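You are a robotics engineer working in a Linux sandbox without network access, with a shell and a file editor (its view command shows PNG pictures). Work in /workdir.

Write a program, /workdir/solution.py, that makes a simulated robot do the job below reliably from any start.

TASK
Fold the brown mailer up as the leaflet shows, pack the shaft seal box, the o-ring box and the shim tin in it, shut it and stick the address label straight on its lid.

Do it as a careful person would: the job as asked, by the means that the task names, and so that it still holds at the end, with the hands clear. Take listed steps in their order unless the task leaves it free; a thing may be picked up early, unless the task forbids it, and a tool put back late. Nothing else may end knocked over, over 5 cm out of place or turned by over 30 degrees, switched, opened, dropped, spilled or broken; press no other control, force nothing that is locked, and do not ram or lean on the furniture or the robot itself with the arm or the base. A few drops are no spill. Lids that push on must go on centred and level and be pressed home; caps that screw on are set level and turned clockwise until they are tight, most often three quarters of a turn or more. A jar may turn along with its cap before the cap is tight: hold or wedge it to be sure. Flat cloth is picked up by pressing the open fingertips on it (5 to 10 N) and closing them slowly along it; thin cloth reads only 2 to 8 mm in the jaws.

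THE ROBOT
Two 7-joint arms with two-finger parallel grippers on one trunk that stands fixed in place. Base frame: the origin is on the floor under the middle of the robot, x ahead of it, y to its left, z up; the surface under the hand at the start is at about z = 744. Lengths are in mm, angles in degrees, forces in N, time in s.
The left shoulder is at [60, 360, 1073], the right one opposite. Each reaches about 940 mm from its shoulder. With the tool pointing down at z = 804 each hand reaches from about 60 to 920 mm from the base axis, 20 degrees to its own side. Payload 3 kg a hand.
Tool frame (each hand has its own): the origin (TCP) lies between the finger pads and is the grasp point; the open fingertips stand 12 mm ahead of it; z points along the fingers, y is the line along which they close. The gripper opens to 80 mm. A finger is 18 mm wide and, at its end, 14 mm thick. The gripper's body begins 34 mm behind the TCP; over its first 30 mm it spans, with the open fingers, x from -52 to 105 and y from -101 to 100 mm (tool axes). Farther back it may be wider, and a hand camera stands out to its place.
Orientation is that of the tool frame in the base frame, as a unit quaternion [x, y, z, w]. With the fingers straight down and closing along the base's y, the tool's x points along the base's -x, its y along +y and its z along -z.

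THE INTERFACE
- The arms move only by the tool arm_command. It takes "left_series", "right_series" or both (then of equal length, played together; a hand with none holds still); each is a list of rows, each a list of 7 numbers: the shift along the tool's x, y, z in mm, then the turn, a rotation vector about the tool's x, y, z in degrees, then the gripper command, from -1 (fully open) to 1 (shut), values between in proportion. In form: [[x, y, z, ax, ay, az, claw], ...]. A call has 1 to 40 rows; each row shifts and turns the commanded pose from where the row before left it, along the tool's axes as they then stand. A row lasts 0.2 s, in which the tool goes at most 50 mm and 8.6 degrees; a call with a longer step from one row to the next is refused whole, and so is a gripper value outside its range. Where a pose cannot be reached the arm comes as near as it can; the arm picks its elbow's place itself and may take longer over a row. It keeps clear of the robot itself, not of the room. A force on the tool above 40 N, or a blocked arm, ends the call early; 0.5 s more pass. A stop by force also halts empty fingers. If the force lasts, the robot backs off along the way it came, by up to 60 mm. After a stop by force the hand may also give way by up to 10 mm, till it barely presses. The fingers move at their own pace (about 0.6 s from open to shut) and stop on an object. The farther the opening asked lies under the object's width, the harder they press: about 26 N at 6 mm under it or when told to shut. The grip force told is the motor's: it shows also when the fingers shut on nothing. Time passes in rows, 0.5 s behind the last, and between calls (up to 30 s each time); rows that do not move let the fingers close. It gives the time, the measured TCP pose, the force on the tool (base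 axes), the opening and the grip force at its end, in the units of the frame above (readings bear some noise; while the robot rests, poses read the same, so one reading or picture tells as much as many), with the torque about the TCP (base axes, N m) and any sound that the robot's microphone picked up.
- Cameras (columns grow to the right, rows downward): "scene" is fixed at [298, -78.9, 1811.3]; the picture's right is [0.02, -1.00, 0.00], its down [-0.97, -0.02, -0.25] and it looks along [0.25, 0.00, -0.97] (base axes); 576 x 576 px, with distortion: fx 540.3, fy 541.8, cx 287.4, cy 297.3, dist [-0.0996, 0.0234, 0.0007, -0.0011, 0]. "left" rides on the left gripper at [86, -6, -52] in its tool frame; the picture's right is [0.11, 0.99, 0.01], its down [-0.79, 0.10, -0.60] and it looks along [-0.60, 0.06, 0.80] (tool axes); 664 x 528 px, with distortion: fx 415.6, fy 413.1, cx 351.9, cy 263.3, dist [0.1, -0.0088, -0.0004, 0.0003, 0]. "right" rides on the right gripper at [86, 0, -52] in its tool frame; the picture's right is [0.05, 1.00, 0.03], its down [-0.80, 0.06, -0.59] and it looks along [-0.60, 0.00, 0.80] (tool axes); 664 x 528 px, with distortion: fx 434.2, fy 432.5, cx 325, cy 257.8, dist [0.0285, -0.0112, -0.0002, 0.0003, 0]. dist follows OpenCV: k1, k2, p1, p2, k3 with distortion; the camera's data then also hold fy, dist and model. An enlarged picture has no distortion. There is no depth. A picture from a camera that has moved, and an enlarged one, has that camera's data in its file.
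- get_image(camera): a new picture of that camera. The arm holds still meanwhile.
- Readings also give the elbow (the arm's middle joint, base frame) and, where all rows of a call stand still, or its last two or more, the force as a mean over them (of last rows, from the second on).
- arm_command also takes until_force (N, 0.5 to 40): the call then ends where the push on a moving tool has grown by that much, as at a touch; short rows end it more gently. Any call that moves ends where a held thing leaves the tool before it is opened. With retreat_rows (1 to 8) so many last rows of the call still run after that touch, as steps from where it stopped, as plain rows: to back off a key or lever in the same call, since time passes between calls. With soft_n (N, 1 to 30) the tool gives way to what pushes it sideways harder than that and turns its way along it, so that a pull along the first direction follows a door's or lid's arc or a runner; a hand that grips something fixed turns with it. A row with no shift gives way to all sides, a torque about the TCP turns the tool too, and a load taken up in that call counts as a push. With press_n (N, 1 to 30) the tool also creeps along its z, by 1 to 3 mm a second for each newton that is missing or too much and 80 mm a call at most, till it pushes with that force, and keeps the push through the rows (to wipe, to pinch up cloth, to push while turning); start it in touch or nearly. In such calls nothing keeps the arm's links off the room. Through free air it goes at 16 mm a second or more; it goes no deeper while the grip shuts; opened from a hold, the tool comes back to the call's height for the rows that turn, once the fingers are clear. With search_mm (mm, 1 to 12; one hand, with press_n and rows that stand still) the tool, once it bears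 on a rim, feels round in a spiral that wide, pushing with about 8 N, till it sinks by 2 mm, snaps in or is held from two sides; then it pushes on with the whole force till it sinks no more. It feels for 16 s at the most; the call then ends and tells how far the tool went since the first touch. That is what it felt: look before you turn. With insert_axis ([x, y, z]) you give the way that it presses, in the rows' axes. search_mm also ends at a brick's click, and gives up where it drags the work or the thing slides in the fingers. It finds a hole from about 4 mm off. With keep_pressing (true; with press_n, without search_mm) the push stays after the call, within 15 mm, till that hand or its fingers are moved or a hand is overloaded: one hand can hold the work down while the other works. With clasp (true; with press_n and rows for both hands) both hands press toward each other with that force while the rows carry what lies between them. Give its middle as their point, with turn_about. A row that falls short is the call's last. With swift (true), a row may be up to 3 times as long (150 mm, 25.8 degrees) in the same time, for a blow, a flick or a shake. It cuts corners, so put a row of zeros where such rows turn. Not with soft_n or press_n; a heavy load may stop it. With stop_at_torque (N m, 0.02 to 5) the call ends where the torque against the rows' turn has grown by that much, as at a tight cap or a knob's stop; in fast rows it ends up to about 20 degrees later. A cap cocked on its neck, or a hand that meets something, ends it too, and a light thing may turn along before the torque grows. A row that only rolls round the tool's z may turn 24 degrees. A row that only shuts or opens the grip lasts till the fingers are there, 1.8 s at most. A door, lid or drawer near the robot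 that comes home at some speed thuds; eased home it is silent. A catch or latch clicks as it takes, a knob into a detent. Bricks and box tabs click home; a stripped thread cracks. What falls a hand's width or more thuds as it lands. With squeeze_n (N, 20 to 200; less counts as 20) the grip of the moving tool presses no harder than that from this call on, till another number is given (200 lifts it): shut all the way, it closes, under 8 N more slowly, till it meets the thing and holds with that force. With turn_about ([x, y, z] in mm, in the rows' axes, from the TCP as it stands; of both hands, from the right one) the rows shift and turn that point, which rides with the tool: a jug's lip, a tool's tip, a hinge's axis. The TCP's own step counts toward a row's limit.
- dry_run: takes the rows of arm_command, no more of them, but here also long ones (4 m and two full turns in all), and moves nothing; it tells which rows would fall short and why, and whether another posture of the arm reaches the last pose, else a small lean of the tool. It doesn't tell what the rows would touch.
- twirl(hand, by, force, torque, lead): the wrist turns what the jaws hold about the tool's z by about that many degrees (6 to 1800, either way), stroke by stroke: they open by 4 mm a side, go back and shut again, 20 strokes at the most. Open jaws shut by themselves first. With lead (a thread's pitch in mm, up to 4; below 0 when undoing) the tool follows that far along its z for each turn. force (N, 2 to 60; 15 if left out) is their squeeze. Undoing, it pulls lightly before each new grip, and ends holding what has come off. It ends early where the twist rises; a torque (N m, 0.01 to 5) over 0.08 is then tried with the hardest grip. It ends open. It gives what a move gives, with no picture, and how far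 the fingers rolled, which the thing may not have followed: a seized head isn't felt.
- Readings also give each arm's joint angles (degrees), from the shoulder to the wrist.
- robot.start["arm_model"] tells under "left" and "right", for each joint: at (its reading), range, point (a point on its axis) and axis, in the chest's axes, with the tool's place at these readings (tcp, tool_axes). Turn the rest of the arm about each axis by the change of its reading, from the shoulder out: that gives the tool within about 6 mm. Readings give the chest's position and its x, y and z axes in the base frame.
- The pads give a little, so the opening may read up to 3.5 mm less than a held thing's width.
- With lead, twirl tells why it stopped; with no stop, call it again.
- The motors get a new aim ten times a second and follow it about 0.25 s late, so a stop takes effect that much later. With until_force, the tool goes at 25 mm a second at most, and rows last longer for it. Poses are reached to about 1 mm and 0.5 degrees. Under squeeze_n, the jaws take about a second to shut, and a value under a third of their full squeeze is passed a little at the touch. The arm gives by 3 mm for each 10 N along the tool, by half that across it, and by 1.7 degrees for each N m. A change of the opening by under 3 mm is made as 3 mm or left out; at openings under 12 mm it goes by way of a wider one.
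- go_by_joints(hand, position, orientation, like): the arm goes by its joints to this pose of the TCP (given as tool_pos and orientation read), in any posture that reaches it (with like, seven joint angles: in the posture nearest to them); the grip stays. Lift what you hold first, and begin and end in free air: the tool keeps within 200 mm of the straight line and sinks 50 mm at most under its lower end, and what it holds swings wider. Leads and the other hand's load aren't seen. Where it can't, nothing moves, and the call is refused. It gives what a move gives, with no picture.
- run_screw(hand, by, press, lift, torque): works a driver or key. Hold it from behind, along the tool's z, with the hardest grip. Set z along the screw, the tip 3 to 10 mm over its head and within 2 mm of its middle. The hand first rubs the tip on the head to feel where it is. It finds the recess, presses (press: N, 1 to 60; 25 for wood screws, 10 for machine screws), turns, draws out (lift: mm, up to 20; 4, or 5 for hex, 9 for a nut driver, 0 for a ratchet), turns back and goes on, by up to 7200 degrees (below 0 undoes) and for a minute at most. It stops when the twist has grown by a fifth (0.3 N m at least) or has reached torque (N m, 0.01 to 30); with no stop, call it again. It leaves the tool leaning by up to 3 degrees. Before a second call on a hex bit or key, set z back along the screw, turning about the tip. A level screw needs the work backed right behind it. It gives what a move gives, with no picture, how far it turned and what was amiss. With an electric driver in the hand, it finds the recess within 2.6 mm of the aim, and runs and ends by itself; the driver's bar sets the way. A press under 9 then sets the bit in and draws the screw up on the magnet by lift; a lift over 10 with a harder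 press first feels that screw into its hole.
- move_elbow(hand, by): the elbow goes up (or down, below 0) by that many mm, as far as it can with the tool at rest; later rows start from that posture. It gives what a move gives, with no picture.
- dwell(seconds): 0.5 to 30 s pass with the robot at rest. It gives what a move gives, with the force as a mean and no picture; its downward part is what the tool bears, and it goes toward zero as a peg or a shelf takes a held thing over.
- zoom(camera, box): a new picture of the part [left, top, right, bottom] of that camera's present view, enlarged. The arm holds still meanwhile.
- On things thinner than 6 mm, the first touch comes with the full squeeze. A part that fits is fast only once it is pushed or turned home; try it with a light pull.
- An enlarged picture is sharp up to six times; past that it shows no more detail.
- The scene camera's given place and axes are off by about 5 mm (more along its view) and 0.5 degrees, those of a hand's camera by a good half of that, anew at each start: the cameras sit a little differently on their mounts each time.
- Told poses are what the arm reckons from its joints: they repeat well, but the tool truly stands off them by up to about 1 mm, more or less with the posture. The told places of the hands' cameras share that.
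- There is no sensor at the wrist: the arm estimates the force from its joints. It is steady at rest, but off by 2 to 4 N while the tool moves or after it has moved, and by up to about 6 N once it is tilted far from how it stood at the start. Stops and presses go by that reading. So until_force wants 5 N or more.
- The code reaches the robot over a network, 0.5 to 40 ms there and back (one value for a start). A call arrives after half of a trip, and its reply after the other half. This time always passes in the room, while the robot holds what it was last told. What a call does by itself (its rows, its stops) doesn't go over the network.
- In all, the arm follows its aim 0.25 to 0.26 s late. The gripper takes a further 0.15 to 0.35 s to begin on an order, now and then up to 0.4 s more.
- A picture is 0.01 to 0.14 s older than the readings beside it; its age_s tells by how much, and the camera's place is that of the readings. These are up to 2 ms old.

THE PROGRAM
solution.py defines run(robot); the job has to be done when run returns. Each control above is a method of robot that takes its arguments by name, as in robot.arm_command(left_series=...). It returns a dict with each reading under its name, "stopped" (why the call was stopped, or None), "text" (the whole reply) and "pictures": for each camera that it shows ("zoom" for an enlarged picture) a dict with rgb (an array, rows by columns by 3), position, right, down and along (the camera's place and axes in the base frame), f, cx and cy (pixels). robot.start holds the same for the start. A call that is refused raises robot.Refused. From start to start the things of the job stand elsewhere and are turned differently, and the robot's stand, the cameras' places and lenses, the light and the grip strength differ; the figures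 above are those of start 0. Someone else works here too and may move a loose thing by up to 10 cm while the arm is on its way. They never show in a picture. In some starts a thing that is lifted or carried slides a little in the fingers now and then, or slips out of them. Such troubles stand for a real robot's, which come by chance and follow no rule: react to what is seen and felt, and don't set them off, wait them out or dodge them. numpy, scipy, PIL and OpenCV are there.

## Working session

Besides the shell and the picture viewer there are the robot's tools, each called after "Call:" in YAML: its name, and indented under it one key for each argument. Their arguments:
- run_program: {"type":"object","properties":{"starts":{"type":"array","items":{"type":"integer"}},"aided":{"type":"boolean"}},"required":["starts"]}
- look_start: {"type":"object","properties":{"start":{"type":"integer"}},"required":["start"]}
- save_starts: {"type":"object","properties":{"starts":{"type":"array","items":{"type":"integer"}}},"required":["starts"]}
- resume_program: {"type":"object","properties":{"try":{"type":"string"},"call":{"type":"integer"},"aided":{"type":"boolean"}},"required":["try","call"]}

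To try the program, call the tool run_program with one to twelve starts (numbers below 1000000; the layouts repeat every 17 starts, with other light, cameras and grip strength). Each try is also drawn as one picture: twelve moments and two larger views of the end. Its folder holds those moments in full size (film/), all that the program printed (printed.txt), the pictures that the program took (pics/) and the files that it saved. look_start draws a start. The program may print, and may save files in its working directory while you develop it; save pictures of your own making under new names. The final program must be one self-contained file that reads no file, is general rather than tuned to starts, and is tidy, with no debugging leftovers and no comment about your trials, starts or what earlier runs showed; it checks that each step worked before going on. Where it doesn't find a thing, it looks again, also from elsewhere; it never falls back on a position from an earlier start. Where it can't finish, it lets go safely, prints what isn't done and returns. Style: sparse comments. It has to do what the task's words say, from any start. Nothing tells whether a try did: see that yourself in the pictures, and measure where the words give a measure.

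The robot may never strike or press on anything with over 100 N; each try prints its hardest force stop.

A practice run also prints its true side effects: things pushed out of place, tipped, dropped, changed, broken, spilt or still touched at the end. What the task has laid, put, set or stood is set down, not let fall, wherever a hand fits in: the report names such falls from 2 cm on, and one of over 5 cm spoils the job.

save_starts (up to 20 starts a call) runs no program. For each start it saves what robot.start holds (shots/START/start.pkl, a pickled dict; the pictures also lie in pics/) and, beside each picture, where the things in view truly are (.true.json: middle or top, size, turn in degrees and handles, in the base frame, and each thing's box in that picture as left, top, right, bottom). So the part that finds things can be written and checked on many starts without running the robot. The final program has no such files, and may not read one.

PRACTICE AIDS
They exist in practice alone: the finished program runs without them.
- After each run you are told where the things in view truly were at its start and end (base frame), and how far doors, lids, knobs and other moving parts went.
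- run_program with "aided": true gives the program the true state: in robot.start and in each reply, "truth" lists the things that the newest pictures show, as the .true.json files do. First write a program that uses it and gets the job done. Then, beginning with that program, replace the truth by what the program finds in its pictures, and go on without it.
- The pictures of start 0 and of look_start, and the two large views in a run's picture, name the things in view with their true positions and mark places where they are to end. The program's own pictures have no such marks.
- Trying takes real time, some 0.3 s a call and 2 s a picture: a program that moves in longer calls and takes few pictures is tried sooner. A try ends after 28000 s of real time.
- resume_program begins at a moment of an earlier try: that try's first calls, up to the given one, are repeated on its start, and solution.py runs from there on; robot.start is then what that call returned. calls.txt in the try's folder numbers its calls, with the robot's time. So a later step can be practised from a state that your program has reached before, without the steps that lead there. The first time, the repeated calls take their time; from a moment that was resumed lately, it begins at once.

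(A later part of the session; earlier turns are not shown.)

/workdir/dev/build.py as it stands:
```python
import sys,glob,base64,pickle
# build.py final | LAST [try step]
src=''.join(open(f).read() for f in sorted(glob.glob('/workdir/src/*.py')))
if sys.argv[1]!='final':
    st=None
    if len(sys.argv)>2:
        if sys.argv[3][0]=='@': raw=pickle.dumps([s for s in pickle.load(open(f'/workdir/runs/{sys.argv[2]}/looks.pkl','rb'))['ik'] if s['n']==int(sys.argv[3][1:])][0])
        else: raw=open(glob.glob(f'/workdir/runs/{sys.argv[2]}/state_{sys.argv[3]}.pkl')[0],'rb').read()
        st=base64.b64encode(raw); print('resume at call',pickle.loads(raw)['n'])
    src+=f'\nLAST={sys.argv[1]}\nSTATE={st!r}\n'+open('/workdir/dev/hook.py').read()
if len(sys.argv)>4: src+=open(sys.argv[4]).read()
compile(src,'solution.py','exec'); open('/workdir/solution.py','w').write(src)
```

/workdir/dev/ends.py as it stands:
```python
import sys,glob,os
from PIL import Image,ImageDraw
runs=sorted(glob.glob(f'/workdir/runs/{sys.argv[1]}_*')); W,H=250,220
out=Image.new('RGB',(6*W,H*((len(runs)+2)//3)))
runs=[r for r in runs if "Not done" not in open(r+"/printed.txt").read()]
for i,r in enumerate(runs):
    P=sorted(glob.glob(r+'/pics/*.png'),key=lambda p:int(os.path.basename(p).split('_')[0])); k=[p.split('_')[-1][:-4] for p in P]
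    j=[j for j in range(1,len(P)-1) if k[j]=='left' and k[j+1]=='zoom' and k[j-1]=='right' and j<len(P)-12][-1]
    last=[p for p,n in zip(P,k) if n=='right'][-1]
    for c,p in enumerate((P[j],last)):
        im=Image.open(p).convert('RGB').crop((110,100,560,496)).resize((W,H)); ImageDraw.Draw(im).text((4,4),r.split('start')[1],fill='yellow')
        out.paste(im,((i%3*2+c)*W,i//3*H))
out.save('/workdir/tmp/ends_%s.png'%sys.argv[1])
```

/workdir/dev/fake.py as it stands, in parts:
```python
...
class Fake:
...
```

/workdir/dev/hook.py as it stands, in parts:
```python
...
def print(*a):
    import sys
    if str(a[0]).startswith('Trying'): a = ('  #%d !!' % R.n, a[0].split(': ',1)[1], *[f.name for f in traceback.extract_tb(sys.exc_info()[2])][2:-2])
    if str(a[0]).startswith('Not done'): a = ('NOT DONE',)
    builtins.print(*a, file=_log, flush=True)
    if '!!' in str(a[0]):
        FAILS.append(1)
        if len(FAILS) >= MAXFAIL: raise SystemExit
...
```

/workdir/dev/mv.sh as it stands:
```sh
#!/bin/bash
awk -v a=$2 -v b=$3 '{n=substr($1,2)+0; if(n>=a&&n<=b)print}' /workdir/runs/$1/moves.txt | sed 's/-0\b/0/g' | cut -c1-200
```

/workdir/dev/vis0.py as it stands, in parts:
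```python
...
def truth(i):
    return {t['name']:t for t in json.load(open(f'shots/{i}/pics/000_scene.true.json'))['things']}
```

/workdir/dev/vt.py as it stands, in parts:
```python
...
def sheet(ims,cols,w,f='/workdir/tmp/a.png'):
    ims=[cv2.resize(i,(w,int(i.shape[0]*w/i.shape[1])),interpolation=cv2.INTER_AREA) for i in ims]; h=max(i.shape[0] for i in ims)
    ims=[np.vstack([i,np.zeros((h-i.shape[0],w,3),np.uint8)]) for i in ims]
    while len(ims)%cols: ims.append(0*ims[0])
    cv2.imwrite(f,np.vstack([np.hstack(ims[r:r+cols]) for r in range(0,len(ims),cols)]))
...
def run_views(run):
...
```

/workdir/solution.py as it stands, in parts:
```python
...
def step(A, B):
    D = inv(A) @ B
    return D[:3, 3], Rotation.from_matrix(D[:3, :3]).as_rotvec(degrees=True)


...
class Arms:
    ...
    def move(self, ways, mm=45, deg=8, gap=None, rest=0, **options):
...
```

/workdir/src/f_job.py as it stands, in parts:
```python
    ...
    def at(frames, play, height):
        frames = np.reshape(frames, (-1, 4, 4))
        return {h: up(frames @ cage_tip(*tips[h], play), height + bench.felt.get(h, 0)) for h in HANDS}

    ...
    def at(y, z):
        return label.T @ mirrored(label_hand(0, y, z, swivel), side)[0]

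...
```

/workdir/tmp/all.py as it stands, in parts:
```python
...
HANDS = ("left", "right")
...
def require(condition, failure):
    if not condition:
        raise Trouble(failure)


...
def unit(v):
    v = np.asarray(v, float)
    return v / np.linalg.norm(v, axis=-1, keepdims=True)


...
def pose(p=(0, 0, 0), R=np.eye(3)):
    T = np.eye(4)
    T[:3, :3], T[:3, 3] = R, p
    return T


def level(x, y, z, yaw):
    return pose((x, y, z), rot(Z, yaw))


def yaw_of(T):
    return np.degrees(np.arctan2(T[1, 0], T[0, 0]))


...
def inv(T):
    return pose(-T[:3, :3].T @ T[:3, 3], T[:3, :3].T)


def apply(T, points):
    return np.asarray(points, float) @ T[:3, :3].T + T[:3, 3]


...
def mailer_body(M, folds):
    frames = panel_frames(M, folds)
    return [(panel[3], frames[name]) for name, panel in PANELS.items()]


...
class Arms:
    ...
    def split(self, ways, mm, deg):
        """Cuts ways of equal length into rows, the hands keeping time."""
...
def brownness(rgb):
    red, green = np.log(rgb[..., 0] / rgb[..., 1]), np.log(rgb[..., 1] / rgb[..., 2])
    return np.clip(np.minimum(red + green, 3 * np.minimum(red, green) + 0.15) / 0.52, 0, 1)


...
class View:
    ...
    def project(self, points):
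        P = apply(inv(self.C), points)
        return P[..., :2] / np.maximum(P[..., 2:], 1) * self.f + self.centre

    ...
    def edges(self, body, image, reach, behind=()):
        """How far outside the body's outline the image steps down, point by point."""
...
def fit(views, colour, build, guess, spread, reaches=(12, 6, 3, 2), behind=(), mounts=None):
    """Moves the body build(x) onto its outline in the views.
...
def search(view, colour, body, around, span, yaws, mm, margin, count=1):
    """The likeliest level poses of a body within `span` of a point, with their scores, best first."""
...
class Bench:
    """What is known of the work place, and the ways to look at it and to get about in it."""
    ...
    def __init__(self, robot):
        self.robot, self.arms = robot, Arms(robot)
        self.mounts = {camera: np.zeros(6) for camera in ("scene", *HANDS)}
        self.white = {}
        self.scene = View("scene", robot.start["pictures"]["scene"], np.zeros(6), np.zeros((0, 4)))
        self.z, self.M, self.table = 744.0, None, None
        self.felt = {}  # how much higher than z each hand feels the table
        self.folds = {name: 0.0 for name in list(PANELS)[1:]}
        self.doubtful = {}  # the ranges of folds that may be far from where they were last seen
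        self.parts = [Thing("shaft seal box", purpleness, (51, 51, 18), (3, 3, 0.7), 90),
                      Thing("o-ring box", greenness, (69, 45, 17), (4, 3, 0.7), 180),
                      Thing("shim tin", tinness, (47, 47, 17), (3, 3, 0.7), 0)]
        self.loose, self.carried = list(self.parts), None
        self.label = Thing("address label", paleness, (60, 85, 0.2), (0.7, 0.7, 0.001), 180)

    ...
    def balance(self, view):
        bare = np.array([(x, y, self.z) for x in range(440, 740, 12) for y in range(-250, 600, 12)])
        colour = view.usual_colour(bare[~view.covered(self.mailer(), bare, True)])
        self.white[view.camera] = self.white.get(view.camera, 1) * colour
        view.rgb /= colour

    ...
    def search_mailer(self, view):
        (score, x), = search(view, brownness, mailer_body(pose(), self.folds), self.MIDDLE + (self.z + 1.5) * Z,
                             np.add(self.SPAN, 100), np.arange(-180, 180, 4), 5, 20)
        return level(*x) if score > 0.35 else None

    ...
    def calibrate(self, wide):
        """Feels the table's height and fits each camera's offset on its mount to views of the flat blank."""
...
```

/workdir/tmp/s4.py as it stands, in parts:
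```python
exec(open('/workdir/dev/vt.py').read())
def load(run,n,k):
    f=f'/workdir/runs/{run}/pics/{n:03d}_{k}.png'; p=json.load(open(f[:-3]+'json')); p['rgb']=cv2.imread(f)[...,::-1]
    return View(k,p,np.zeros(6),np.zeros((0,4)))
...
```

```bash
cd /workdir && export OMP_NUM_THREADS=1 && sed -n 1,122p src/c_vision.py; sed -n 74,198p src/e_bench.py
```

```text
# ---------------------------------------------------------------- vision

def brownness(rgb):
    red, green = np.log(rgb[..., 0] / rgb[..., 1]), np.log(rgb[..., 1] / rgb[..., 2])
    return np.clip(np.minimum(red + green, 3 * np.minimum(red, green) + 0.15) / 0.52, 0, 1)


def without_print(image):
    return cv2.morphologyEx(np.clip(image, 0, 1), cv2.MORPH_CLOSE, np.ones((13, 13)))


def purpleness(rgb):
    red, green, blue = np.log(rgb + 0.04).transpose(2, 0, 1)
    return without_print(np.minimum(red + blue - 2 * green, 2 * (red - green)) / 0.55 - 0.1)


def greenness(rgb):
    red, green, blue = np.log(rgb + 0.04).transpose(2, 0, 1)
    return without_print(np.minimum(green - red, 2 * (green - blue)) / 0.5 - 0.1)


def paleness(rgb):
    return np.clip(rgb[..., 0], 0, 1.6)


def whiteness(rgb):
    return np.clip(rgb.min(-1), 0, 1.6)


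def tinness(rgb):
    """High on the tin's cream top, low on its blue rim."""
    return 3 * np.clip(np.log(rgb[..., 0] / rgb[..., 2]), -0.2, 0.08) + 0.55 * np.clip(rgb[..., 2], 0.6, 1.1)


class View:
    """An undistorted picture, its colours given as multiples of the table's."""

    def __init__(self, camera, picture, mount, balls):
        self.camera, self.balls = camera, balls
        axes = np.column_stack([picture[k] for k in ("right", "down", "along")])
        self.told = pose(picture["position"], Rotation.from_matrix(axes).as_matrix())
        self.C = self.told @ nudge(mount)
        self.f = np.array([picture["f"], picture.get("fy", picture["f"])])
        self.centre = np.array([picture["cx"], picture["cy"]])
        rgb = np.asarray(picture["rgb"], np.float32) + 4
        self.size = np.array(rgb.shape[1::-1])
        if picture.get("dist") is not None:
            K = np.array([[self.f[0], 0, self.centre[0]], [0, self.f[1], self.centre[1]], [0, 0, 1]])
            maps = cv2.initUndistortRectifyMap(K, np.array(picture["dist"]), None, K, rgb.shape[1::-1], cv2.CV_32F)
            rgb = cv2.remap(rgb, *maps, cv2.INTER_LINEAR, borderMode=cv2.BORDER_REPLICATE)
        self.rgb = cv2.GaussianBlur(rgb, (0, 0), 0.6)

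    def usual_colour(self, points):
        seen = points[self.sees(points)]
        return np.median(self.sample(self.rgb, seen) if len(seen) > 30 else self.rgb.reshape(-1, 3), 0)

    def project(self, points):
        P = apply(inv(self.C), points)
        return P[..., :2] / np.maximum(P[..., 2:], 1) * self.f + self.centre

    def sample(self, image, points):
        uv = self.project(points).astype(np.float32)
        out = cv2.remap(image, uv.reshape(len(uv), -1, 2), None, cv2.INTER_LINEAR, borderMode=cv2.BORDER_REPLICATE)
        return out.reshape(uv.shape[:-1] + image.shape[2:])

    def sees(self, points):
        """Which points lie in the picture and are not hidden by the robot."""
        uv = self.project(points)
        rays = unit(points - self.C[:3, 3])
        balls = self.balls[:, :3] - self.C[:3, 3]
        tangent = (balls ** 2).sum(1) - (self.balls[:, 3] + 3) ** 2
        hidden = rays @ balls[tangent > 0].T > np.sqrt(tangent[tangent > 0])
        return ((uv > 8) & (uv < self.size - 9)).all(-1) & ~hidden.any(-1)

    def plan(self, frame, xs, ys):
        """The picture laid on a plane, indexed by x and y, and where it is seen."""
        grid = apply(frame, np.stack(np.meshgrid(xs, ys, [0], indexing="ij"), -1)[:, :, 0])
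        return self.sample(self.rgb, grid), self.sees(grid)

    def contour(self, body):
        """Points on each slab's outline in this view: the slab's number, the point, the way out."""
        eye, rows = self.C[:3, 3], []
        for k, (slab, T) in enumerate(body):
            sight = apply(inv(T), eye) - slab.edge
            on = (sight * slab.side).sum(1) * (sight * slab.face).sum(1) < 0
            out = unit(np.cross(np.cross(slab.side[on], slab.face[on]), sight[on]))
            out *= np.sign((out * (slab.side + slab.face)[on]).sum(1))[:, None]
            rows.append((np.full(on.sum(), k), apply(T, slab.edge[on]), out @ T[:3, :3].T))
        index, points, out = map(np.concatenate, zip(*rows))
        seen = self.sees(points)
        return index[seen], points[seen], out[seen]

    def covered(self, body, points, through=False):
        """Which points lie behind the body; with `through`, also those in front of it."""
        eye = self.C[:3, 3]
        if through:
            points = eye + 5 * (points - eye)
        hidden = np.zeros(points.shape[:-1], bool)
        for slab, T in body:
            hidden |= slab.hides(apply(inv(T), eye), apply(inv(T), points))
        return hidden

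    def edges(self, body, image, reach, behind=()):
        """How far outside the body's outline the image steps down, point by point."""
        index, points, out = self.contour(body)
        free = ~self.covered(body, points + 0.3 * out, True) & ~self.covered(body, points + 4 * out, True)
        free &= ~self.covered(behind, points)
        index, points, out = index[free], points[free], out[free]
        pixel = np.linalg.norm(points - self.C[:3, 3], axis=1) / self.f[0]
        if not len(points):
            return index, points, out, pixel, pixel, pixel
        n = int(min(reach / np.median(pixel), 60)) + 4
        offsets = np.arange(-n, n + 1) * pixel[:, None]
        profile = self.sample(image, points[:, None] + offsets[..., None] * out[:, None])
        drop = (profile[:, :-4] + profile[:, 1:-3] - profile[:, 3:-1] - profile[:, 4:]) / 2
        best = 1 + (drop * (1 - 0.4 * np.abs(np.linspace(-1, 1, 2 * n - 3))))[:, 1:-1].argmax(1)
        a, b, c = (drop[np.arange(len(best)), best + i] for i in (-1, 0, 1))
        found = best + 2 - n + np.clip((c - a) / np.maximum(4 * b - 2 * a - 2 * c, 1e-6), -1, 1)
        return index, points, out, found * pixel, b, pixel


    # Looking

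    def view(self, camera, around=None, radius=290):
        if camera == "scene" and around is not None:
            uv = self.scene.project(around + radius * np.vstack([np.eye(3), -X, -Y]) * [1, 1, 0.7])
            side = min(np.ptp(uv, axis=0).max() + 10, self.scene.size.min())
            corner = np.clip((uv.min(0) + uv.max(0) - side) / 2, 0, self.scene.size - side).astype(int)
            box = np.r_[corner, corner + int(side)].tolist()
            picture = self.robot.zoom(camera=camera, box=box)["pictures"]["zoom"]
        else:
            picture = self.robot.get_image(camera=camera)["pictures"][camera]
        view = View(camera, picture, self.mounts[camera], np.vstack([self.arms.balls(h)[0] for h in HANDS]))
        if camera in self.white:
            view.rgb /= self.white[camera]
        else:
            self.balance(view)
        return view

    def balance(self, view):
        bare = np.array([(x, y, self.z) for x in range(440, 740, 12) for y in range(-250, 600, 12)])
        colour = view.usual_colour(bare[~view.covered(self.mailer(), bare, True)])
        self.white[view.camera] = self.white.get(view.camera, 1) * colour
        view.rgb /= colour

    def overview(self):
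        for h in HANDS:
            s = OUTWARD[h]
            self.travel(h, hand((480, 480 * s, 1070), (-0.8, 0.6 * s)))
        self.arms.move({h: [hand((200, 760 * s, 1070), (-0.34, 0.94 * s))] for h, s in OUTWARD.items()})
        view = self.view("scene")
        self.arms.move({h: [hand((480, 480 * s, 1070), (-0.5, 0.87 * s))] for h, s in OUTWARD.items()})
        return view

    def search_mailer(self, view):
        (score, x), = search(view, brownness, mailer_body(pose(), self.folds), self.MIDDLE + (self.z + 1.5) * Z,
                             np.add(self.SPAN, 100), np.arange(-180, 180, 4), 5, 20)
        return level(*x) if score > 0.35 else None

    def fit_mailer(self, views, M, folds):
        names = list(self.folds)

        def build(x):
            return mailer_body(level(x[0], x[1], self.z + 1.5, x[2]), dict(zip(names, x[3:])))

        spread = [3 if abs(folds[name]) > 3 else 0.6 for name in names]
        x, share, count = fit(views, brownness, build, [*M[:2, 3], yaw_of(M), *folds.values()], [20, 20, 10, *spread],
                              behind=[*self.part_bodies(), *self.arms.fixtures.values()])
        return share * min(1, count / 80), level(x[0], x[1], self.z + 1.5, x[2]), dict(zip(names, x[3:]))

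    def explain(self, views, M, folds, doubtful):
        """Fits the mailer with these folds, and again if other angles of the doubtful ones look likelier."""
        first = share, M, folds = self.fit_mailer(views, M, folds)
        for name, (low, high) in doubtful.items():
            angle = scan(views, M, folds, name, np.r_[folds[name], np.arange(low, high, 4)])
            if abs(angle - folds[name]) > 5:
                folds = {**folds, name: angle}
        second = first if folds is first[2] else self.fit_mailer(views, M, folds)
        return second if second[0] > share - 0.015 else first

    def look(self, *mishaps):
        """Brings the mailer's pose and folds up to date; each mishap gives other folds that it may have."""
        views = [self.view(camera, apply(self.M, (0, 60, 0))) for camera in self.mounts]
        fits = [self.explain(views, self.M, {**self.folds, **other}, self.doubtful) for other in ({}, *mishaps)]
        if max(found[0] for found in fits) < 0.75:
            views.append(self.view("scene"))
            loose = {name: (angle - 40, angle + 41) for name, angle in self.folds.items() if abs(angle) > 3}
            for start in (fits[0][1], self.search_mailer(views[-1])):
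                if start is not None:
                    fits.append(self.explain(views, start, self.folds, {**loose, **self.doubtful}))
        share, M, folds = max(fits, key=lambda found: found[0])
        require(share > 0.45, "the mailer is not seen as expected")
        self.M, self.doubtful = M, {}
        self.folds.update(folds)

    def gaze(self, point, camera, lean, distance):
        """A hand pose from which its camera looks at the point."""
        return hand(point, camera, lean * unit(camera), (86 - 0.5 * distance, 0, 0.866 * distance - 52))

    def peer(self, h, point, camera, lean, distance):
        """A view of the point from a hand that leans about so, as far as that is easy."""
        changes = np.arange(-30, 31, 10)
        poses = np.array([self.gaze(point, camera, lean + change, distance) for change in changes])
        self.travel(h, poses[np.argmin(self.arms.strain({h: poses}, {h: 80})[0] + np.abs(changes) / 10)], 80)
        return self.view(h)

    def ready(self, h):
        centre = self.MIDDLE + self.z * Z if self.M is None else apply(self.M, (0, 40, 30))
        return self.gaze(np.r_[max(centre[0], 520), centre[1:]], (-0.2, OUTWARD[h]), 22, 500)

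    def stand_back(self):
        for h in HANDS:
            self.travel(h, self.ready(h), 80)

    def survey(self):
        wide = self.overview()
        self.M = self.search_mailer(wide)
        for h in HANDS:
            if self.M is None:
                self.M = self.search_mailer(self.peer(h, self.MIDDLE + self.z * Z, (0, OUTWARD[h]), -10, 560))
                self.travel(h, self.ready(h))
        require(self.M is not None, "the blank is not found")
        self.balance(wide)
        self.calibrate(wide)
        self.table = find_table(wide, self.z)
        beyond = self.depth(self.footprint([self.M])[..., :3]).max()
        leaflet, T = find_leaflet(wide, self.table, beyond)
        wall = self.table @ pose((self.depth(T[:3, 3]) + 130) * X)
        self.arms.fixtures.update(leaflet=(leaflet, T), wall=(block(40, 2400, 0, 600, 400), wall))
        self.bare = [wide, self.peer("left", (590, 490, self.z), (-0.7, 0.7), -25, 480)]
        self.stand_back()
        for part in self.parts:
            self.hunt(part, 0, self.bare)
        self.hunt(self.label, 75, [wide])
        ends = [wide.plan(self.label.T, np.arange(-40, 41, 5), way * np.arange(55, 90, 5))[0] for way in (1, -1)]
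        if np.median(ends[0]) > np.median(ends[1]):
            self.label.T = self.label.T @ level(0, 0, 0, 180)
        self.note_feeder()
        self.first_places = [part.T for part in self.parts]

    def note_feeder(self):
        self.arms.fixtures["feeder"] = (block(122, 122, -75, 2, 50), self.label.T @ pose(39 * Y))
        self.arms.fixtures["label"] = (block(60, 85, -5, 2, 50), self.label.T)

    def calibrate(self, wide):
```

```bash
cd /workdir && export OMP_NUM_THREADS=1 && cat > tmp/cal.py <<'EOF'
exec(open('/workdir/dev/vt.py').read())
run='110_start510001'; V,d=run_views(run)
ns=[(v['n'],v['camera']) for v in d['views']]; print(ns[:16]); print({v['camera']:v['white'] for v in d['views']})
views=[V[n] for n,c in ns if n<40][-10:]
mounts=lambda x: dict(zip(('scene','left','right'), x[4:].reshape(3,6)))
for z,lee in ((738.6,20),(738.7,.05)):
    x,share,n=fit(views,brownness,lambda x: mailer_body(level(*x[:4]),{}),np.r_[491,109,z,-174,np.zeros(18)],np.r_[20,20,lee,10,np.repeat([6,.5,3,.3,3,.3],3)],(20,10,4,2,2),mounts=mounts)
    print(x,share,n)
body=mailer_body(level(*x[:4]),{}); ims=[]
for v in views:
    b=brownness(v.rgb); i,p,o,off,drop,pix=v.edges(body,b,2,())
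    ok=(drop>.16)&(abs(off)<1.5+.5*pix); print(v.n,v.camera,len(p),'weak %.2f ok %.2f'%((drop<=.16).mean(),ok.mean()))
    im=np.clip(v.rgb*130,0,255).astype(np.uint8)[...,::-1].copy()
    for u,k,w in zip(v.project(p),ok,drop>.16): cv2.circle(im,(int(u[0]),int(u[1])),2,(0,255,0) if k else (0,0,255) if w else (255,0,0),-1)
    ims.append(im)
sheet(ims[1:],3,480)
EOF
python3 tmp/cal.py
```

```text
[(12, 'scene'), (16, 'scene'), (17, 'left'), (18, 'right'), (22, 'left'), (24, 'left'), (27, 'left'), (32, 'right'), (34, 'right'), (36, 'right'), (52, 'scene'), (57, 'scene'), (58, 'left'), (59, 'right'), (63, 'left'), (65, 'left')]
{'scene': array([160. , 155.8, 143.2], dtype=float32), 'left': array([130.1, 129.4, 109.3], dtype=float32), 'right': array([134.1, 128.2, 126.2], dtype=float32)}
[ 490.9  109.2  738.5 -173.8   -1.9    0.7    0.4   -0.3   -0.6    0.1   -2.4   -2.1    0.8   -0.2   -0.2    0.     0.9   -0.8    3.8   -0.    -0.3    0.1] 0.7571277719112989 1894
[ 490.9  109.2  738.7 -173.7   -1.9    0.7    0.4   -0.3   -0.6    0.1   -2.4   -2.1    0.7   -0.2   -0.2    0.     0.9   -0.8    3.7   -0.    -0.3    0.1] 0.7562136435748281 1891
12 scene 264 weak 0.82 ok 0.04
16 scene 123 weak 0.89 ok 0.07
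17 left 264 weak 0.01 ok 0.94
18 right 208 weak 0.00 ok 0.93
22 left 186 weak 0.03 ok 0.94
24 left 141 weak 0.00 ok 0.98
27 left 223 weak 0.02 ok 0.91
32 right 165 weak 0.04 ok 0.93
34 right 139 weak 0.04 ok 0.96
36 right 178 weak 0.02 ok 0.95
```

View /workdir/tmp/a.png

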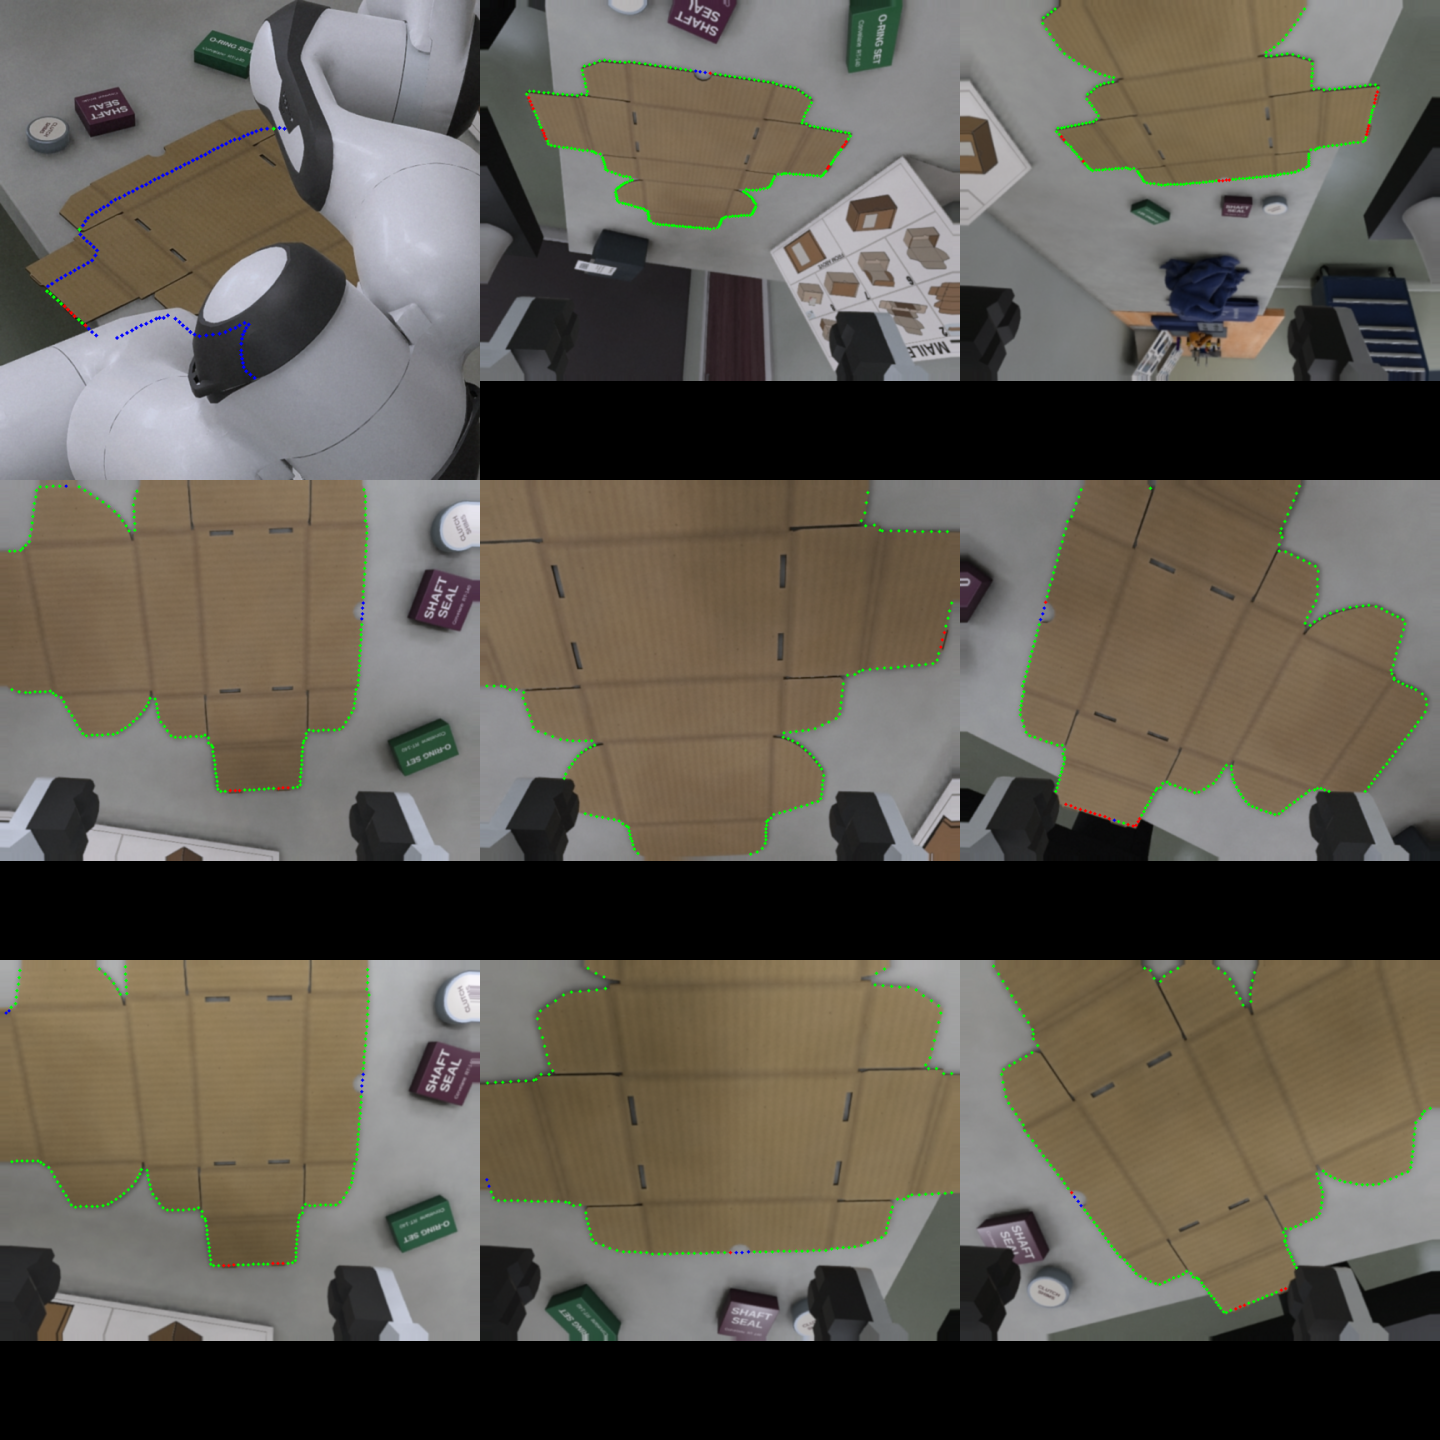

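```bash
cd /workdir && export OMP_NUM_THREADS=1 && cat > tmp/se.py <<'EOF'
exec(open('/workdir/dev/vt.py').read())
E=[]
for d in glob.glob('shots/*'):
    f=glob.glob(d+'/pics/*scene.true.json')[0]; p=json.load(open(f.replace('.true','')))
    R=np.array([p['right'],p['down'],p['along']]); K=np.array([[p['f'],0,p['cx']],[0,p['fy'],p['cy']],[0,0,1]]); e=[]
    for t in json.load(open(f))['things']:
        if t['name'] in('shim tin','shaft seal box','o-ring box','address label'):
            P=R@(np.array(t['centre'])-p['position']); uv=cv2.projectPoints(P[None],np.zeros(3),np.zeros(3),K,np.array(p['dist']))[0].ravel()
            b=t['box']; e.append((np.array([b[0]+b[2],b[1]+b[3]])/2-uv)*P[2]/p['f'])
    if e: E.append(np.median(e,0))
E=np.array(E); print(len(E),E.std(0),np.sort(np.linalg.norm(E,axis=1))[-12:])
run='110_start510001'; V,d=run_views(run)
for n in (12,17,18):
    t=time.time(); print(n,search(V[n],brownness,mailer_body(pose(),{}),Bench.MIDDLE+745.5*Z,np.add(Bench.SPAN,100),np.arange(-180,180,4),5,20),time.time()-t)
EOF
python3 tmp/se.py
```

```text
Traceback (most recent call last):
  File "/workdir/tmp/se.py", line 9, in <module>
    b=t['box']; e.append((np.array([b[0]+b[2],b[1]+b[3]])/2-uv)*P[2]/p['f'])
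      ~^^^^^^^
KeyError: 'box'
```

```bash
cd /workdir && export OMP_NUM_THREADS=1 && python3 -c "
import json,glob
print([t for t in json.load(open(glob.glob('shots/1000/pics/*scene.true.json')[0]))['things']][0])" && sed -i "s/b=t\['box'\]/b=[v for k,v in t.items() if 'box' in k or 'pix' in k or 'px' in k][0]/" tmp/se.py && python3 tmp/se.py
```

```text
{'name': 'brown mailer', 'centre': [509.0, -57.0, 746.0], 'size': [186.0, 118.0, 3.0], 'yaw': -81.0, 'tilt': 0, 'foot_top_z': [744.0, 747.0], 'box': [190, 329, 308, 416]}Traceback (most recent call last):
  File "/workdir/tmp/se.py", line 9, in <module>
    b=[v for k,v in t.items() if 'box' in k or 'pix' in k or 'px' in k][0]; e.append((np.array([b[0]+b[2],b[1]+b[3]])/2-uv)*P[2]/p['f'])
      ~~~~~~~~~~~~~~~~~~~~~~~~~~~~~~~~~~~~~~~~~~~~~~~~~~~~~~~~~~~~~~~~~^^^
IndexError: list index out of range
```

```bash
cd /workdir && export OMP_NUM_THREADS=1 && sed -i "s/'address label'):/'address label') and 'box' in t:/" tmp/se.py && python3 tmp/se.py
```

```text
125 [8.1 6.2] [16.7 17.3 17.5 17.5 17.7 20.  20.2 20.2 21.1 22.1 22.3 23.8]
12 [(0.7202264666557312, array([ 515. ,  145. ,  745.5, -172. ]))] 0.4681401252746582
17 [(0.771943211555481, array([ 490. ,  120. ,  745.5, -172. ]))] 0.41800689697265625
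18 [(0.7034072279930115, array([ 485. ,  100. ,  745.5, -172. ]))] 0.3980600833892822
```

```bash
cd /workdir && export OMP_NUM_THREADS=1 && cat > tmp/se2.py <<'EOF'
exec(open('/workdir/dev/vt.py').read())
rows=[]
for f in glob.glob('runs/*/looks.pkl'):
    if int(f[5:8])<85: continue
    d=pickle.load(open(f,'rb')); m={v['camera']:v['mount'] for v in d['views']}
    if len(m)==3:
        s=m['scene']; rows.append((round(float(np.hypot(s[0]+19*s[4],s[1]-19*s[3])),0),f.split('start')[1].split('/')[0],*[round(float(np.hypot(m[h][0]+8*m[h][4],m[h][1]-8*m[h][3]))) for h in HANDS]))
rows=sorted({r[1]:r for r in rows}.values()); print(len(rows),rows[-8:],[r for r in rows if int(r[1])>4000], max(r[2] for r in rows), max(r[3] for r in rows))
EOF
python3 tmp/se2.py; ls runs/110_start510001/pics | head -8; python3 - <<'EOF'
from PIL import Image
import glob
fs=sorted(glob.glob('/workdir/runs/110_start510001/pics/*scene.png'))[:2]
W=Image.new('RGB',(1152,576))
for i,f in enumerate(fs): W.paste(Image.open(f).convert('RGB'),(576*i,0))
W.save('/workdir/tmp/a.png'); print(fs)
EOF
```

```text
60 [(15.0, '116', 3, 2), (15.0, '161', 2, 1), (16.0, '138', 2, 4), (16.0, '185', 4, 2), (17.0, '510001', 4, 1), (18.0, '151', 2, 2), (19.0, '127', 3, 7), (22.0, '109', 3, 1)] [(2.0, '4049', 7, 2), (6.0, '510009', 3, 4), (11.0, '510020', 3, 4), (13.0, '510003', 5, 2), (13.0, '510005', 4, 1), (17.0, '510001', 4, 1)] 8 9
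000_left.json
000_left.png
000_right.json
000_right.png
000_scene.json
000_scene.png
015_scene.json
015_scene.png
['/workdir/runs/110_start510001/pics/000_scene.png', '/workdir/runs/110_start510001/pics/015_scene.png']
```

Call:
save_starts:
  starts: [510001,510003,510004,510005,510008,510015,700001,700002,700003,700004,700005,700006,700007,700008,700009,700010,700011,700012,700013,700014]

```text
shots/510001: start.pkl, pics/000_scene.true.json, pics/000_right.true.json, pics/000_left.true.json
shots/510003: start.pkl, pics/000_scene.true.json, pics/000_right.true.json, pics/000_left.true.json
shots/510004: start.pkl, pics/000_scene.true.json, pics/000_right.true.json, pics/000_left.true.json
shots/510005: start.pkl, pics/000_scene.true.json, pics/000_right.true.json, pics/000_left.true.json
shots/510008: start.pkl, pics/000_scene.true.json, pics/000_right.true.json, pics/000_left.true.json
shots/510015: start.pkl, pics/000_scene.true.json, pics/000_right.true.json, pics/000_left.true.json
shots/700001: start.pkl, pics/000_scene.true.json, pics/000_right.true.json, pics/000_left.true.json
shots/700002: start.pkl, pics/000_scene.true.json, pics/000_right.true.json, pics/000_left.true.json
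shots/700003: start.pkl, pics/000_scene.true.json, pics/000_right.true.json, pics/000_left.true.json
shots/700004: start.pkl, pics/000_scene.true.json, pics/000_right.true.json, pics/000_left.true.json
shots/700005: start.pkl, pics/000_scene.true.json, pics/000_right.true.json, pics/000_left.true.json
shots/700006: start.pkl, pics/000_scene.true.json, pics/000_right.true.json, pics/000_left.true.json
shots/700007: start.pkl, pics/000_scene.true.json, pics/000_right.true.json, pics/000_left.true.json
shots/700008: start.pkl, pics/000_scene.true.json, pics/000_right.true.json, pics/000_left.true.json
shots/700009: start.pkl, pics/000_scene.true.json, pics/000_right.true.json, pics/000_left.true.json
shots/700010: start.pkl, pics/000_scene.true.json, pics/000_right.true.json, pics/000_left.true.json
shots/700011: start.pkl, pics/000_scene.true.json, pics/000_right.true.json, pics/000_left.true.json
shots/700012: start.pkl, pics/000_scene.true.json, pics/000_right.true.json, pics/000_left.true.json
shots/700013: start.pkl, pics/000_scene.true.json, pics/000_right.true.json, pics/000_left.true.json
shots/700014: start.pkl, pics/000_scene.true.json, pics/000_right.true.json, pics/000_left.true.json
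```

```bash
cd /workdir && export OMP_NUM_THREADS=1 && sed -i "s/if e: E.append(np.median(e,0))/if e: E.append(np.median(e,0)); len(d)>11 and print(d[6:],E[-1],end='; ')/; /^run=/,\$d" tmp/se.py && python3 tmp/se.py
```

```text
700012 [10.5  4.1]; 510005 [-7.3  4.7]; 510015 [ 8.5 -6.5]; 700011 [-8.7  8.2]; 510003 [  3.4 -16.1]; 700013 [-10.6   3.5]; 700007 [8.9 0.6]; 700014 [ 2.8 -5.4]; 700002 [-3.9  7.4]; 700006 [-2.   0.6]; 510008 [  7.8 -20.6]; 510004 [-4.4  1.9]; 700009 [3.7 9.7]; 700010 [11.1 -6.9]; 700008 [ 3.2 -2.3]; 700003 [ 7.  -6.3]; 700004 [7.3 0.4]; 700005 [-2.1 10.3]; 700001 [ 1.5 -8.6]; 510001 [  5.6 -31.9]; 145 [7.9 7. ] [17.5 17.5 17.7 20.  20.2 20.2 21.1 22.  22.1 22.3 23.8 32.4]
```

```bash
cd /workdir && export OMP_NUM_THREADS=1 && dev/ed <<'EOF'
@@@
        def adjust(M, leeway):
            x, share, _ = fit(views, brownness, lambda x: mailer_body(level(*x[:4]), {}),
                              np.r_[M[:3, 3], yaw_of(M), np.zeros(18)],
                              np.r_[20, 20, leeway, 10, np.repeat([6, 0.5, 3, 0.3, 3, 0.3], 3)], (20, 10, 4, 2, 2),
                              mounts=mounts)
            require(share > 0.8, "the views of the blank do not agree")
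            self.M, self.mounts = level(*x[:4]), mounts(x)
            self.z = self.arms.table = x[2] - 1.5

        adjust(self.M, 20)
===
        def match(views, M, leeway=20, tilt=(0, 0, 0)):
            x, share, _ = fit(views, brownness, lambda x: mailer_body(level(*x[:4]), {}),
                              np.r_[M[:3, 3], yaw_of(M), 0, 0, 0, tilt, np.zeros(12)],
                              np.r_[20, 20, leeway, 10, np.repeat([6, 0.5, 3, 0.3, 3, 0.3], 3)], (20, 10, 4, 2, 2),
                              mounts=mounts)
            return share, level(*x[:4]), mounts(x)

        def adjust(M, leeway):
            tilt = np.degrees(np.cross(sight, unit(apply(inv(wide.told) @ M, (0, 60, 0)))))
            share, *found = match(views, M, leeway, tilt)
            require(share > 0.8, "the views of the blank do not agree")
            self.M, self.mounts = found
            self.z = self.arms.table = self.M[2, 3] - 1.5

        # The hands' cameras are the truer ones: they place the blank first, and the scene camera is aimed by it.
        sight = unit(apply(inv(wide.C), centre))
        guesses = [M for M in (self.M, *map(self.search_mailer, views[2:4])) if M is not None]
        adjust(max((match(views[2:], M) for M in guesses), key=lambda found: found[0])[1], 20)
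EOF
cat > tmp/cal2.py <<'EOF'
exec(open('/workdir/dev/fake.py').read())
for run in sys.argv[1:]:
    V,d=run_views(run); ns=[v['n'] for v in d['views']][:10]; views=[V[n] for n in ns]
    r=Fake(); r.start=pickle.load(open('/workdir/shots/0/start.pkl','rb')); b=Bench(r); it=iter(views[1:])
    b.view=b.peer=lambda *a:next(it); b.stand_back=b.travel=b.arms.go=lambda *a,**k:0
    tr=views[0].truth.get('brown mailer'); b.arms.feel=lambda t:{'right':0}
    b.M=b.search_mailer(views[0]); M0=b.M; b.balance(views[0]); S=[]; of=fit
    def fit(*a,**k): o=of(*a,**k); S.append(o[1]); return o
    t=time.time(); b.calibrate(views[0]); fit=of
    print(run,P(M0),P(b.M),'%.1f'%b.z,np.round(np.array(S)*100),b.mounts['scene'],'%.0fs'%(time.time()-t))
EOF
python3 tmp/cal2.py $(ls runs | grep ^110_) $(ls runs | grep ^095_ | head -6)
for r in "510003 104 107" "510003 130 133" "4049 181 184" "510020 130 133" "510020 179 182"; do set -- $r; echo == $1; dev/mv.sh 110_start$1 $2 $3 | cut -c1-170; done
```

```text
110_start4049 (560,-10,44) (557,-10,43) 748.4 [94. 94. 94. 95. 95.] [-0.4 -0.1  5.6 -0.1  0.   0.4] 3s
110_start510001 (515,145,-172) (491,109,-174) 737.0 [94. 94. 94. 91. 91.] [ 0.6  1.1  0.9 -0.8 -0.2 -0.1] 2s
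110_start510003 (575,-10,44) (557,-10,43) 748.4 [87. 87. 87. 89. 89.] [-1.9 -1.   5.  -0.7 -0.   0.1] 2s
110_start510005 (455,10,-112) (453,-5,-112) 742.2 [93. 93. 93. 94. 94.] [  1.7   3.6 -11.5   0.6   0.4   0.3] 2s
110_start510009 (420,20,-132) (428,21,-133) 746.5 [94. 94. 94. 92. 92.] [-0.1  3.3  7.4  0.4  0.2 -0.1] 3s
110_start510020 (570,5,44) (557,-10,43) 747.4 [95. 95. 95. 95. 95.] [-0.6 -3.5  0.2 -0.6  0.5 -0.1] 3s
095_start136 (495,-160,-80) (491,-152,-80) 745.4 [97. 97. 97. 96. 96.] [ 4.9 -0.1  9.7 -0.3 -0.4 -0.8] 3s
095_start137 (500,115,-172) (491,108,-174) 737.2 [94. 94. 94. 93. 93.] [-0.5  1.1  9.1  0.3  0.6  0.4] 3s
095_start138 (510,65,-100) (507,47,-101) 736.9 [88. 88. 88. 90. 90.] [-1.8  3.7  8.7 -0.3  0.8 -0.1] 2s
095_start139 (580,5,44) (557,-10,42) 748.7 [94. 94. 94. 94. 94.] [ -2.7   0.1 -10.4  -0.5  -0.4   0.5] 2s
095_start140 (390,-15,-104) (380,-17,-104) 734.3 [95. 95. 95. 95. 95.] [ 2.8  4.5  6.7 -0.4  0.2 -0.3] 3s
095_start141 (455,0,-112) (453,-5,-112) 741.8 [95. 95. 95. 95. 95.] [ 1.4 -0.2 14.7  0.1  0.1  0.3] 2s
== 510003
#104  L(101,248,6) f(-1,1,1) g0 j39 R(-168,-82,7) f(-1,1,1) g0 j45 M(1,-1,-1)/0 t0 
#105  L(101,248,-1) f(1,0,2) g0 j39 R(-168,-82,-1) f(-1,1,0) g0 j45 M(1,-1,-1)/0 t0 
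#106  L(98,245,-1) f(0,-1,1) g1 j40 R(-164,-79,-1) f(-1,0,0) g0 j45 M(0,-2,-1)/0 t0 
#107  L(102,263,-1) f(-1,1,2) g0 j36 R(-170,-48,0) f(0,0,0) g0 j44 M(-4,20,-1)/-3 t0 
== 510003
#130  L(-38,254,-1) f(-3,0,5) g0 j45 R(144,-108,0) f(-1,0,0) g0 j40 M(4,-4,-1)/-12 t0 
#131  L(-22,247,-1) f(-2,0,2) g0 j39 R(133,-127,-1) f(-1,0,0) g0 j39 M(1,-12,-1)/-16 t0 
#132  L(-57,244,-1) f(-1,-1,2) g0 j37 R(151,-102,-1) f(-1,-1,-1) g0 j29 M(3,-9,-1)/-8 t0 
#133  L(-18,237,-1) f(0,0,1) g0 j35 R(143,-135,-1) f(0,0,0) g0 j18 M(10,-22,-1)/-15 t0 
== 4049
#181  L(-56,-76,35) f(-2,-4,-3) g80 j34 r(6,26,4) f(4,0,21) g80 j31 M(0,1,-1)/0 t0 F25
#182  L(-56,-37,56) f(-1,-8,0) g80 j36 r(6,26,4) f(3,2,21) g80 j31 M(0,2,-1)/0 t0 F71
#183  L(-56,-37,53) f(-1,0,-1) g80 j35 r(6,27,5) f(0,2,3) g80 j31 M(0,6,0)/-2 t1 F65
#184  L(-52,-38,49) f(0,-1,-1) g80 j33 R(5,27,4) f(0,4,19) g79 j31 M(0,6,-1)/-2 t0 F61
== 510020
#130  L(-98,249,6) f(-1,-2,0) g0 j30 R(168,-82,6) f(0,0,0) g0 j44 M(-1,0,0)/0 t0 
#131  L(-99,249,-1) f(-1,-3,1) g0 j31 R(168,-82,-1) f(-1,0,1) g0 j43 M(-1,0,0)/0 t0 
#132  L(-73,237,-1) f(-2,-1,-1) g10 j37 R(173,-95,-1) f(0,0,0) g0 j45 M(9,-15,0)/-3 t0 
#133  L(-64,234,-1) f(-2,-1,0) g0 j40 R(175,-101,-1) f(0,2,0) g0 j45 M(10,-16,0)/-5 t0 
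== 510020
#179  L(-55,-86,7) f(1,-1,-2) g80 j39 r(6,26,4) f(3,1,21) g80 j24 M(1,1,0)/0 t0 
#180  L(-55,-77,36) f(1,-4,-2) g80 j33 r(6,26,4) f(2,1,21) g80 j24 M(1,1,0)/0 t0 F24
#181  L(-56,-65,50) f(-1,-2,-2) g80 j31 r(6,28,5) f(-1,1,2) g80 j24 M(0,4,1)/-1 t1 F38
#182  L(-54,-36,57) f(2,-7,0) g80 j34 R(6,27,4) f(1,6,21) g79 j24 M(1,3,0)/-1 t0 F71
```

```bash
cd /workdir && cat > tmp/stops.py <<'EOF'
import glob,re,sys
n=0
for f in sorted(glob.glob('runs/*/log.txt')):
    if int(f[5:8])<int(sys.argv[1]): continue
    t=open(f).read()
    if '[1]' not in t: continue
    n+=1; s=t.split('[1]')[1].split('\n[2]')[0]; mv={l.split()[0]:l.strip() for l in open(f.replace('log','moves'))}
    for m in re.finditer(r'(#\d+) STOP (.*)',s):
        print(f[5:-8].replace('start',''),m[2][:30],'|',mv.get(m[1],'')[:80])
print(n)
EOF
python3 tmp/stops.py 88
```

```text
095_151 row 4 (right hand): 40 N  | #81  l(-6,27,5) f(0,2,1) g80 j20 R(53,-38,53) f(0,-1,1) g80 j45 M(-1,4,-0)/1 t0 
095_152 row 4 (right hand): 49 N  | #106  l(-6,27,5) f(-2,2,6) g80 j25 R(54,-37,53) f(3,1,-0) g80 j38 M(-2,6,0)/3 t1
101_156 row 22 (left hand): 40 N  | #105  L(149,140,-1) f(-1,2,-1) g0 j40 R(-264,146,-1) f(1,1,1) g0 j17 M(-99,57,-0
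101_156 row 9 (left hand): 55 N  | #127  L(-166,84,-1) f(-0,-2,2) g0 j19 R(160,-81,-1) f(-0,1,0) g0 j25 M(-0,0,-0)/
101_161 row 3 (left hand): 40 N  | #113  l(-7,27,5) f(0,1,4) g79 j27 R(55,-37,53) f(1,-2,-2) g80 j48 M(-1,2,0)/1 t1
101_166 row 4 (left hand): 40 N  | #110  L(-54,-37,53) f(0,-2,0) g80 j45 r(6,27,5) f(-0,1,2) g80 j28 M(1,5,1)/-1 t1
102_175 row 10 (right hand): 62 N  | #102  L(-160,83,-1) f(3,-0,2) g0 j38 R(160,-82,-1) f(-1,-0,0) g0 j19 M(1,-1,-0)/
107_510003 row 15 (left hand): 61 N  | #159  L(-160,-81,-1) f(0,-1,2) g10 j17 R(93,251,-1) f(0,-2,-1) g0 j28 M(0,-0,-1)
110_4049 row 2 (left hand): 44 N  | #183  L(-56,-37,53) f(-1,0,-1) g80 j35 r(6,27,5) f(0,2,3) g80 j31 M(0,6,0)/-2 t1
110_510003 row 3 (left hand): 40 N  | #106  L(98,245,-1) f(-0,-1,1) g1 j40 R(-164,-79,-1) f(-1,0,0) g0 j45 M(0,-2,-1)/
110_510003 row 9 (left hand): 40 N  | #132  L(-57,244,-1) f(-1,-1,2) g0 j37 R(151,-102,-1) f(-1,-1,-1) g0 j29 M(3,-9,-
110_510020 row 10 (left hand): 42 N  | #132  L(-73,237,-1) f(-2,-1,-1) g10 j37 R(173,-95,-1) f(0,0,-0) g0 j45 M(9,-15,-
110_510020 row 5 (right hand): 40 N  | #181  L(-56,-65,50) f(-1,-2,-2) g80 j31 r(6,28,5) f(-1,1,2) g80 j24 M(-0,4,1)/-1
53
```

```bash
cd /workdir && export OMP_NUM_THREADS=1 && dev/ed <<'EOF'
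@@@
    arms.move(at(bench.M, 7, 0.6), mm=2, rest=1)
===
    arms.move(at(bench.M, 7, 1.2), mm=2, rest=1)
@@@
        arms.move(at(stations[i:i + 4], 2, 0.6), mm=5, deg=2)
===
        arms.move(at(stations[i:i + 4], 2, 1.2), mm=5, deg=2)
@@@
arms.aim[h][2, 3] + 1.6 for h in HANDS)
===
arms.aim[h][2, 3] + 1.3 for h in HANDS)
@@@
    for _ in range(6):
        offset, turn = step(bench.M, goal)
===
    for _ in range(8):
        offset, turn = step(bench.M, goal)
EOF
python3 dev/build.py final && awk 'length>120' solution.py; python3 -m pyflakes solution.py 2>&1 | head; python3 dev/kin.py "[18]" 1 | cut -c1-100; diff solution.py tmp/final_106.py | grep -c '^[<>]'; sed -n 5,56p src/f_job.py; python3 dev/ends.py 106
```

```text
python3.13: No module named pyflakes
18 t168 e12 J.0.1aaa
    sl l(-166,-81,41) z(0,0) q(-87,38,66,161,-88,34,17) M(400,163,-105)
51
def slide(bench, route):
    """Slides the flat blank, caged between two fingertips, as far along the route as one cage reaches."""
    arms, options = bench.arms, []
    cameras = [cs(angle) for angle in range(0, 360, 30)]

    def worth(cost):
        count = np.argmax(np.r_[cost, np.inf] > max(16, cost[0] + 4))
        return count - 0.1 * cost[:count].mean() - 3 * max(0, cost[0] - 21) - 200 * (count < 2), count

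    for cage in CAGES:
        tips = {}
        for h, corner in zip(HANDS, cage):
            tips[h] = corner, max(cameras, key=lambda camera: worth(
                arms.strain({h: route @ cage_tip(corner, camera, 2)}, {h: 0})[0]
                + 3 - 3 * OUTWARD[h] * route[:, 1, :2] @ camera))
        tools = {h: route @ cage_tip(*tips[h], 2) for h in HANDS}
        cost = arms.strain(tools, dict.fromkeys(HANDS, 0))[0]
        cost += 60 * (0.6 - unit((tools["left"] - tools["right"])[:, :3, 3])[:, 1]).clip(0)
        options.append((worth(cost), tips))
    (score, count), tips = max(options, key=lambda option: option[0])
    require(score > -150, "there is no way to slide the blank")

    def at(frames, play, height):
        frames = np.reshape(frames, (-1, 4, 4))
        return {h: up(frames @ cage_tip(*tips[h], play), height + bench.felt.get(h, 0)) for h in HANDS}

    bench.make_room(np.vstack([hand_balls(T, 0) for T in at(route[:count], 7, 0).values()]), 12)
    bench.stand_back()
    for h, T in at(route[0], 7, 50).items():
        bench.travel(h, T[0], 0)
    bench.look()
    if np.abs(np.concatenate(step(bench.M, route[0]))).max() > 6:
        return
    if unfelt := {h: T[0] for h, T in at(bench.M, 7, 0).items() if h not in bench.felt}:
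        # A tip that is far off has come down on the card or past the table's edge.
        bench.felt.update({h: rise for h, rise in arms.feel(unfelt).items() if abs(rise) < 1.8})
    arms.move(at(bench.M, 7, 8), mm=20)
    arms.move(at(bench.M, 7, 1.2), mm=2, rest=1)
    stations = [bench.M, *route[1:count]]
    for i in range(0, count, 4):
        arms.move(at(stations[i:i + 4], 2, 1.2), mm=5, deg=2)
        bench.M = stations[i:i + 4][-1]
        if any(arms.at(h)[2, 3] > arms.aim[h][2, 3] + 1.3 for h in HANDS):  # a tip has ridden up on the card
            break
    arms.move(at(bench.M, 6, 4), mm=3)
    arms.move(at(bench.M, 6, 30), mm=15)
    bench.stand_back()
    bench.look()


def raise_front_wall(bench):
    script = front_script(128)
```

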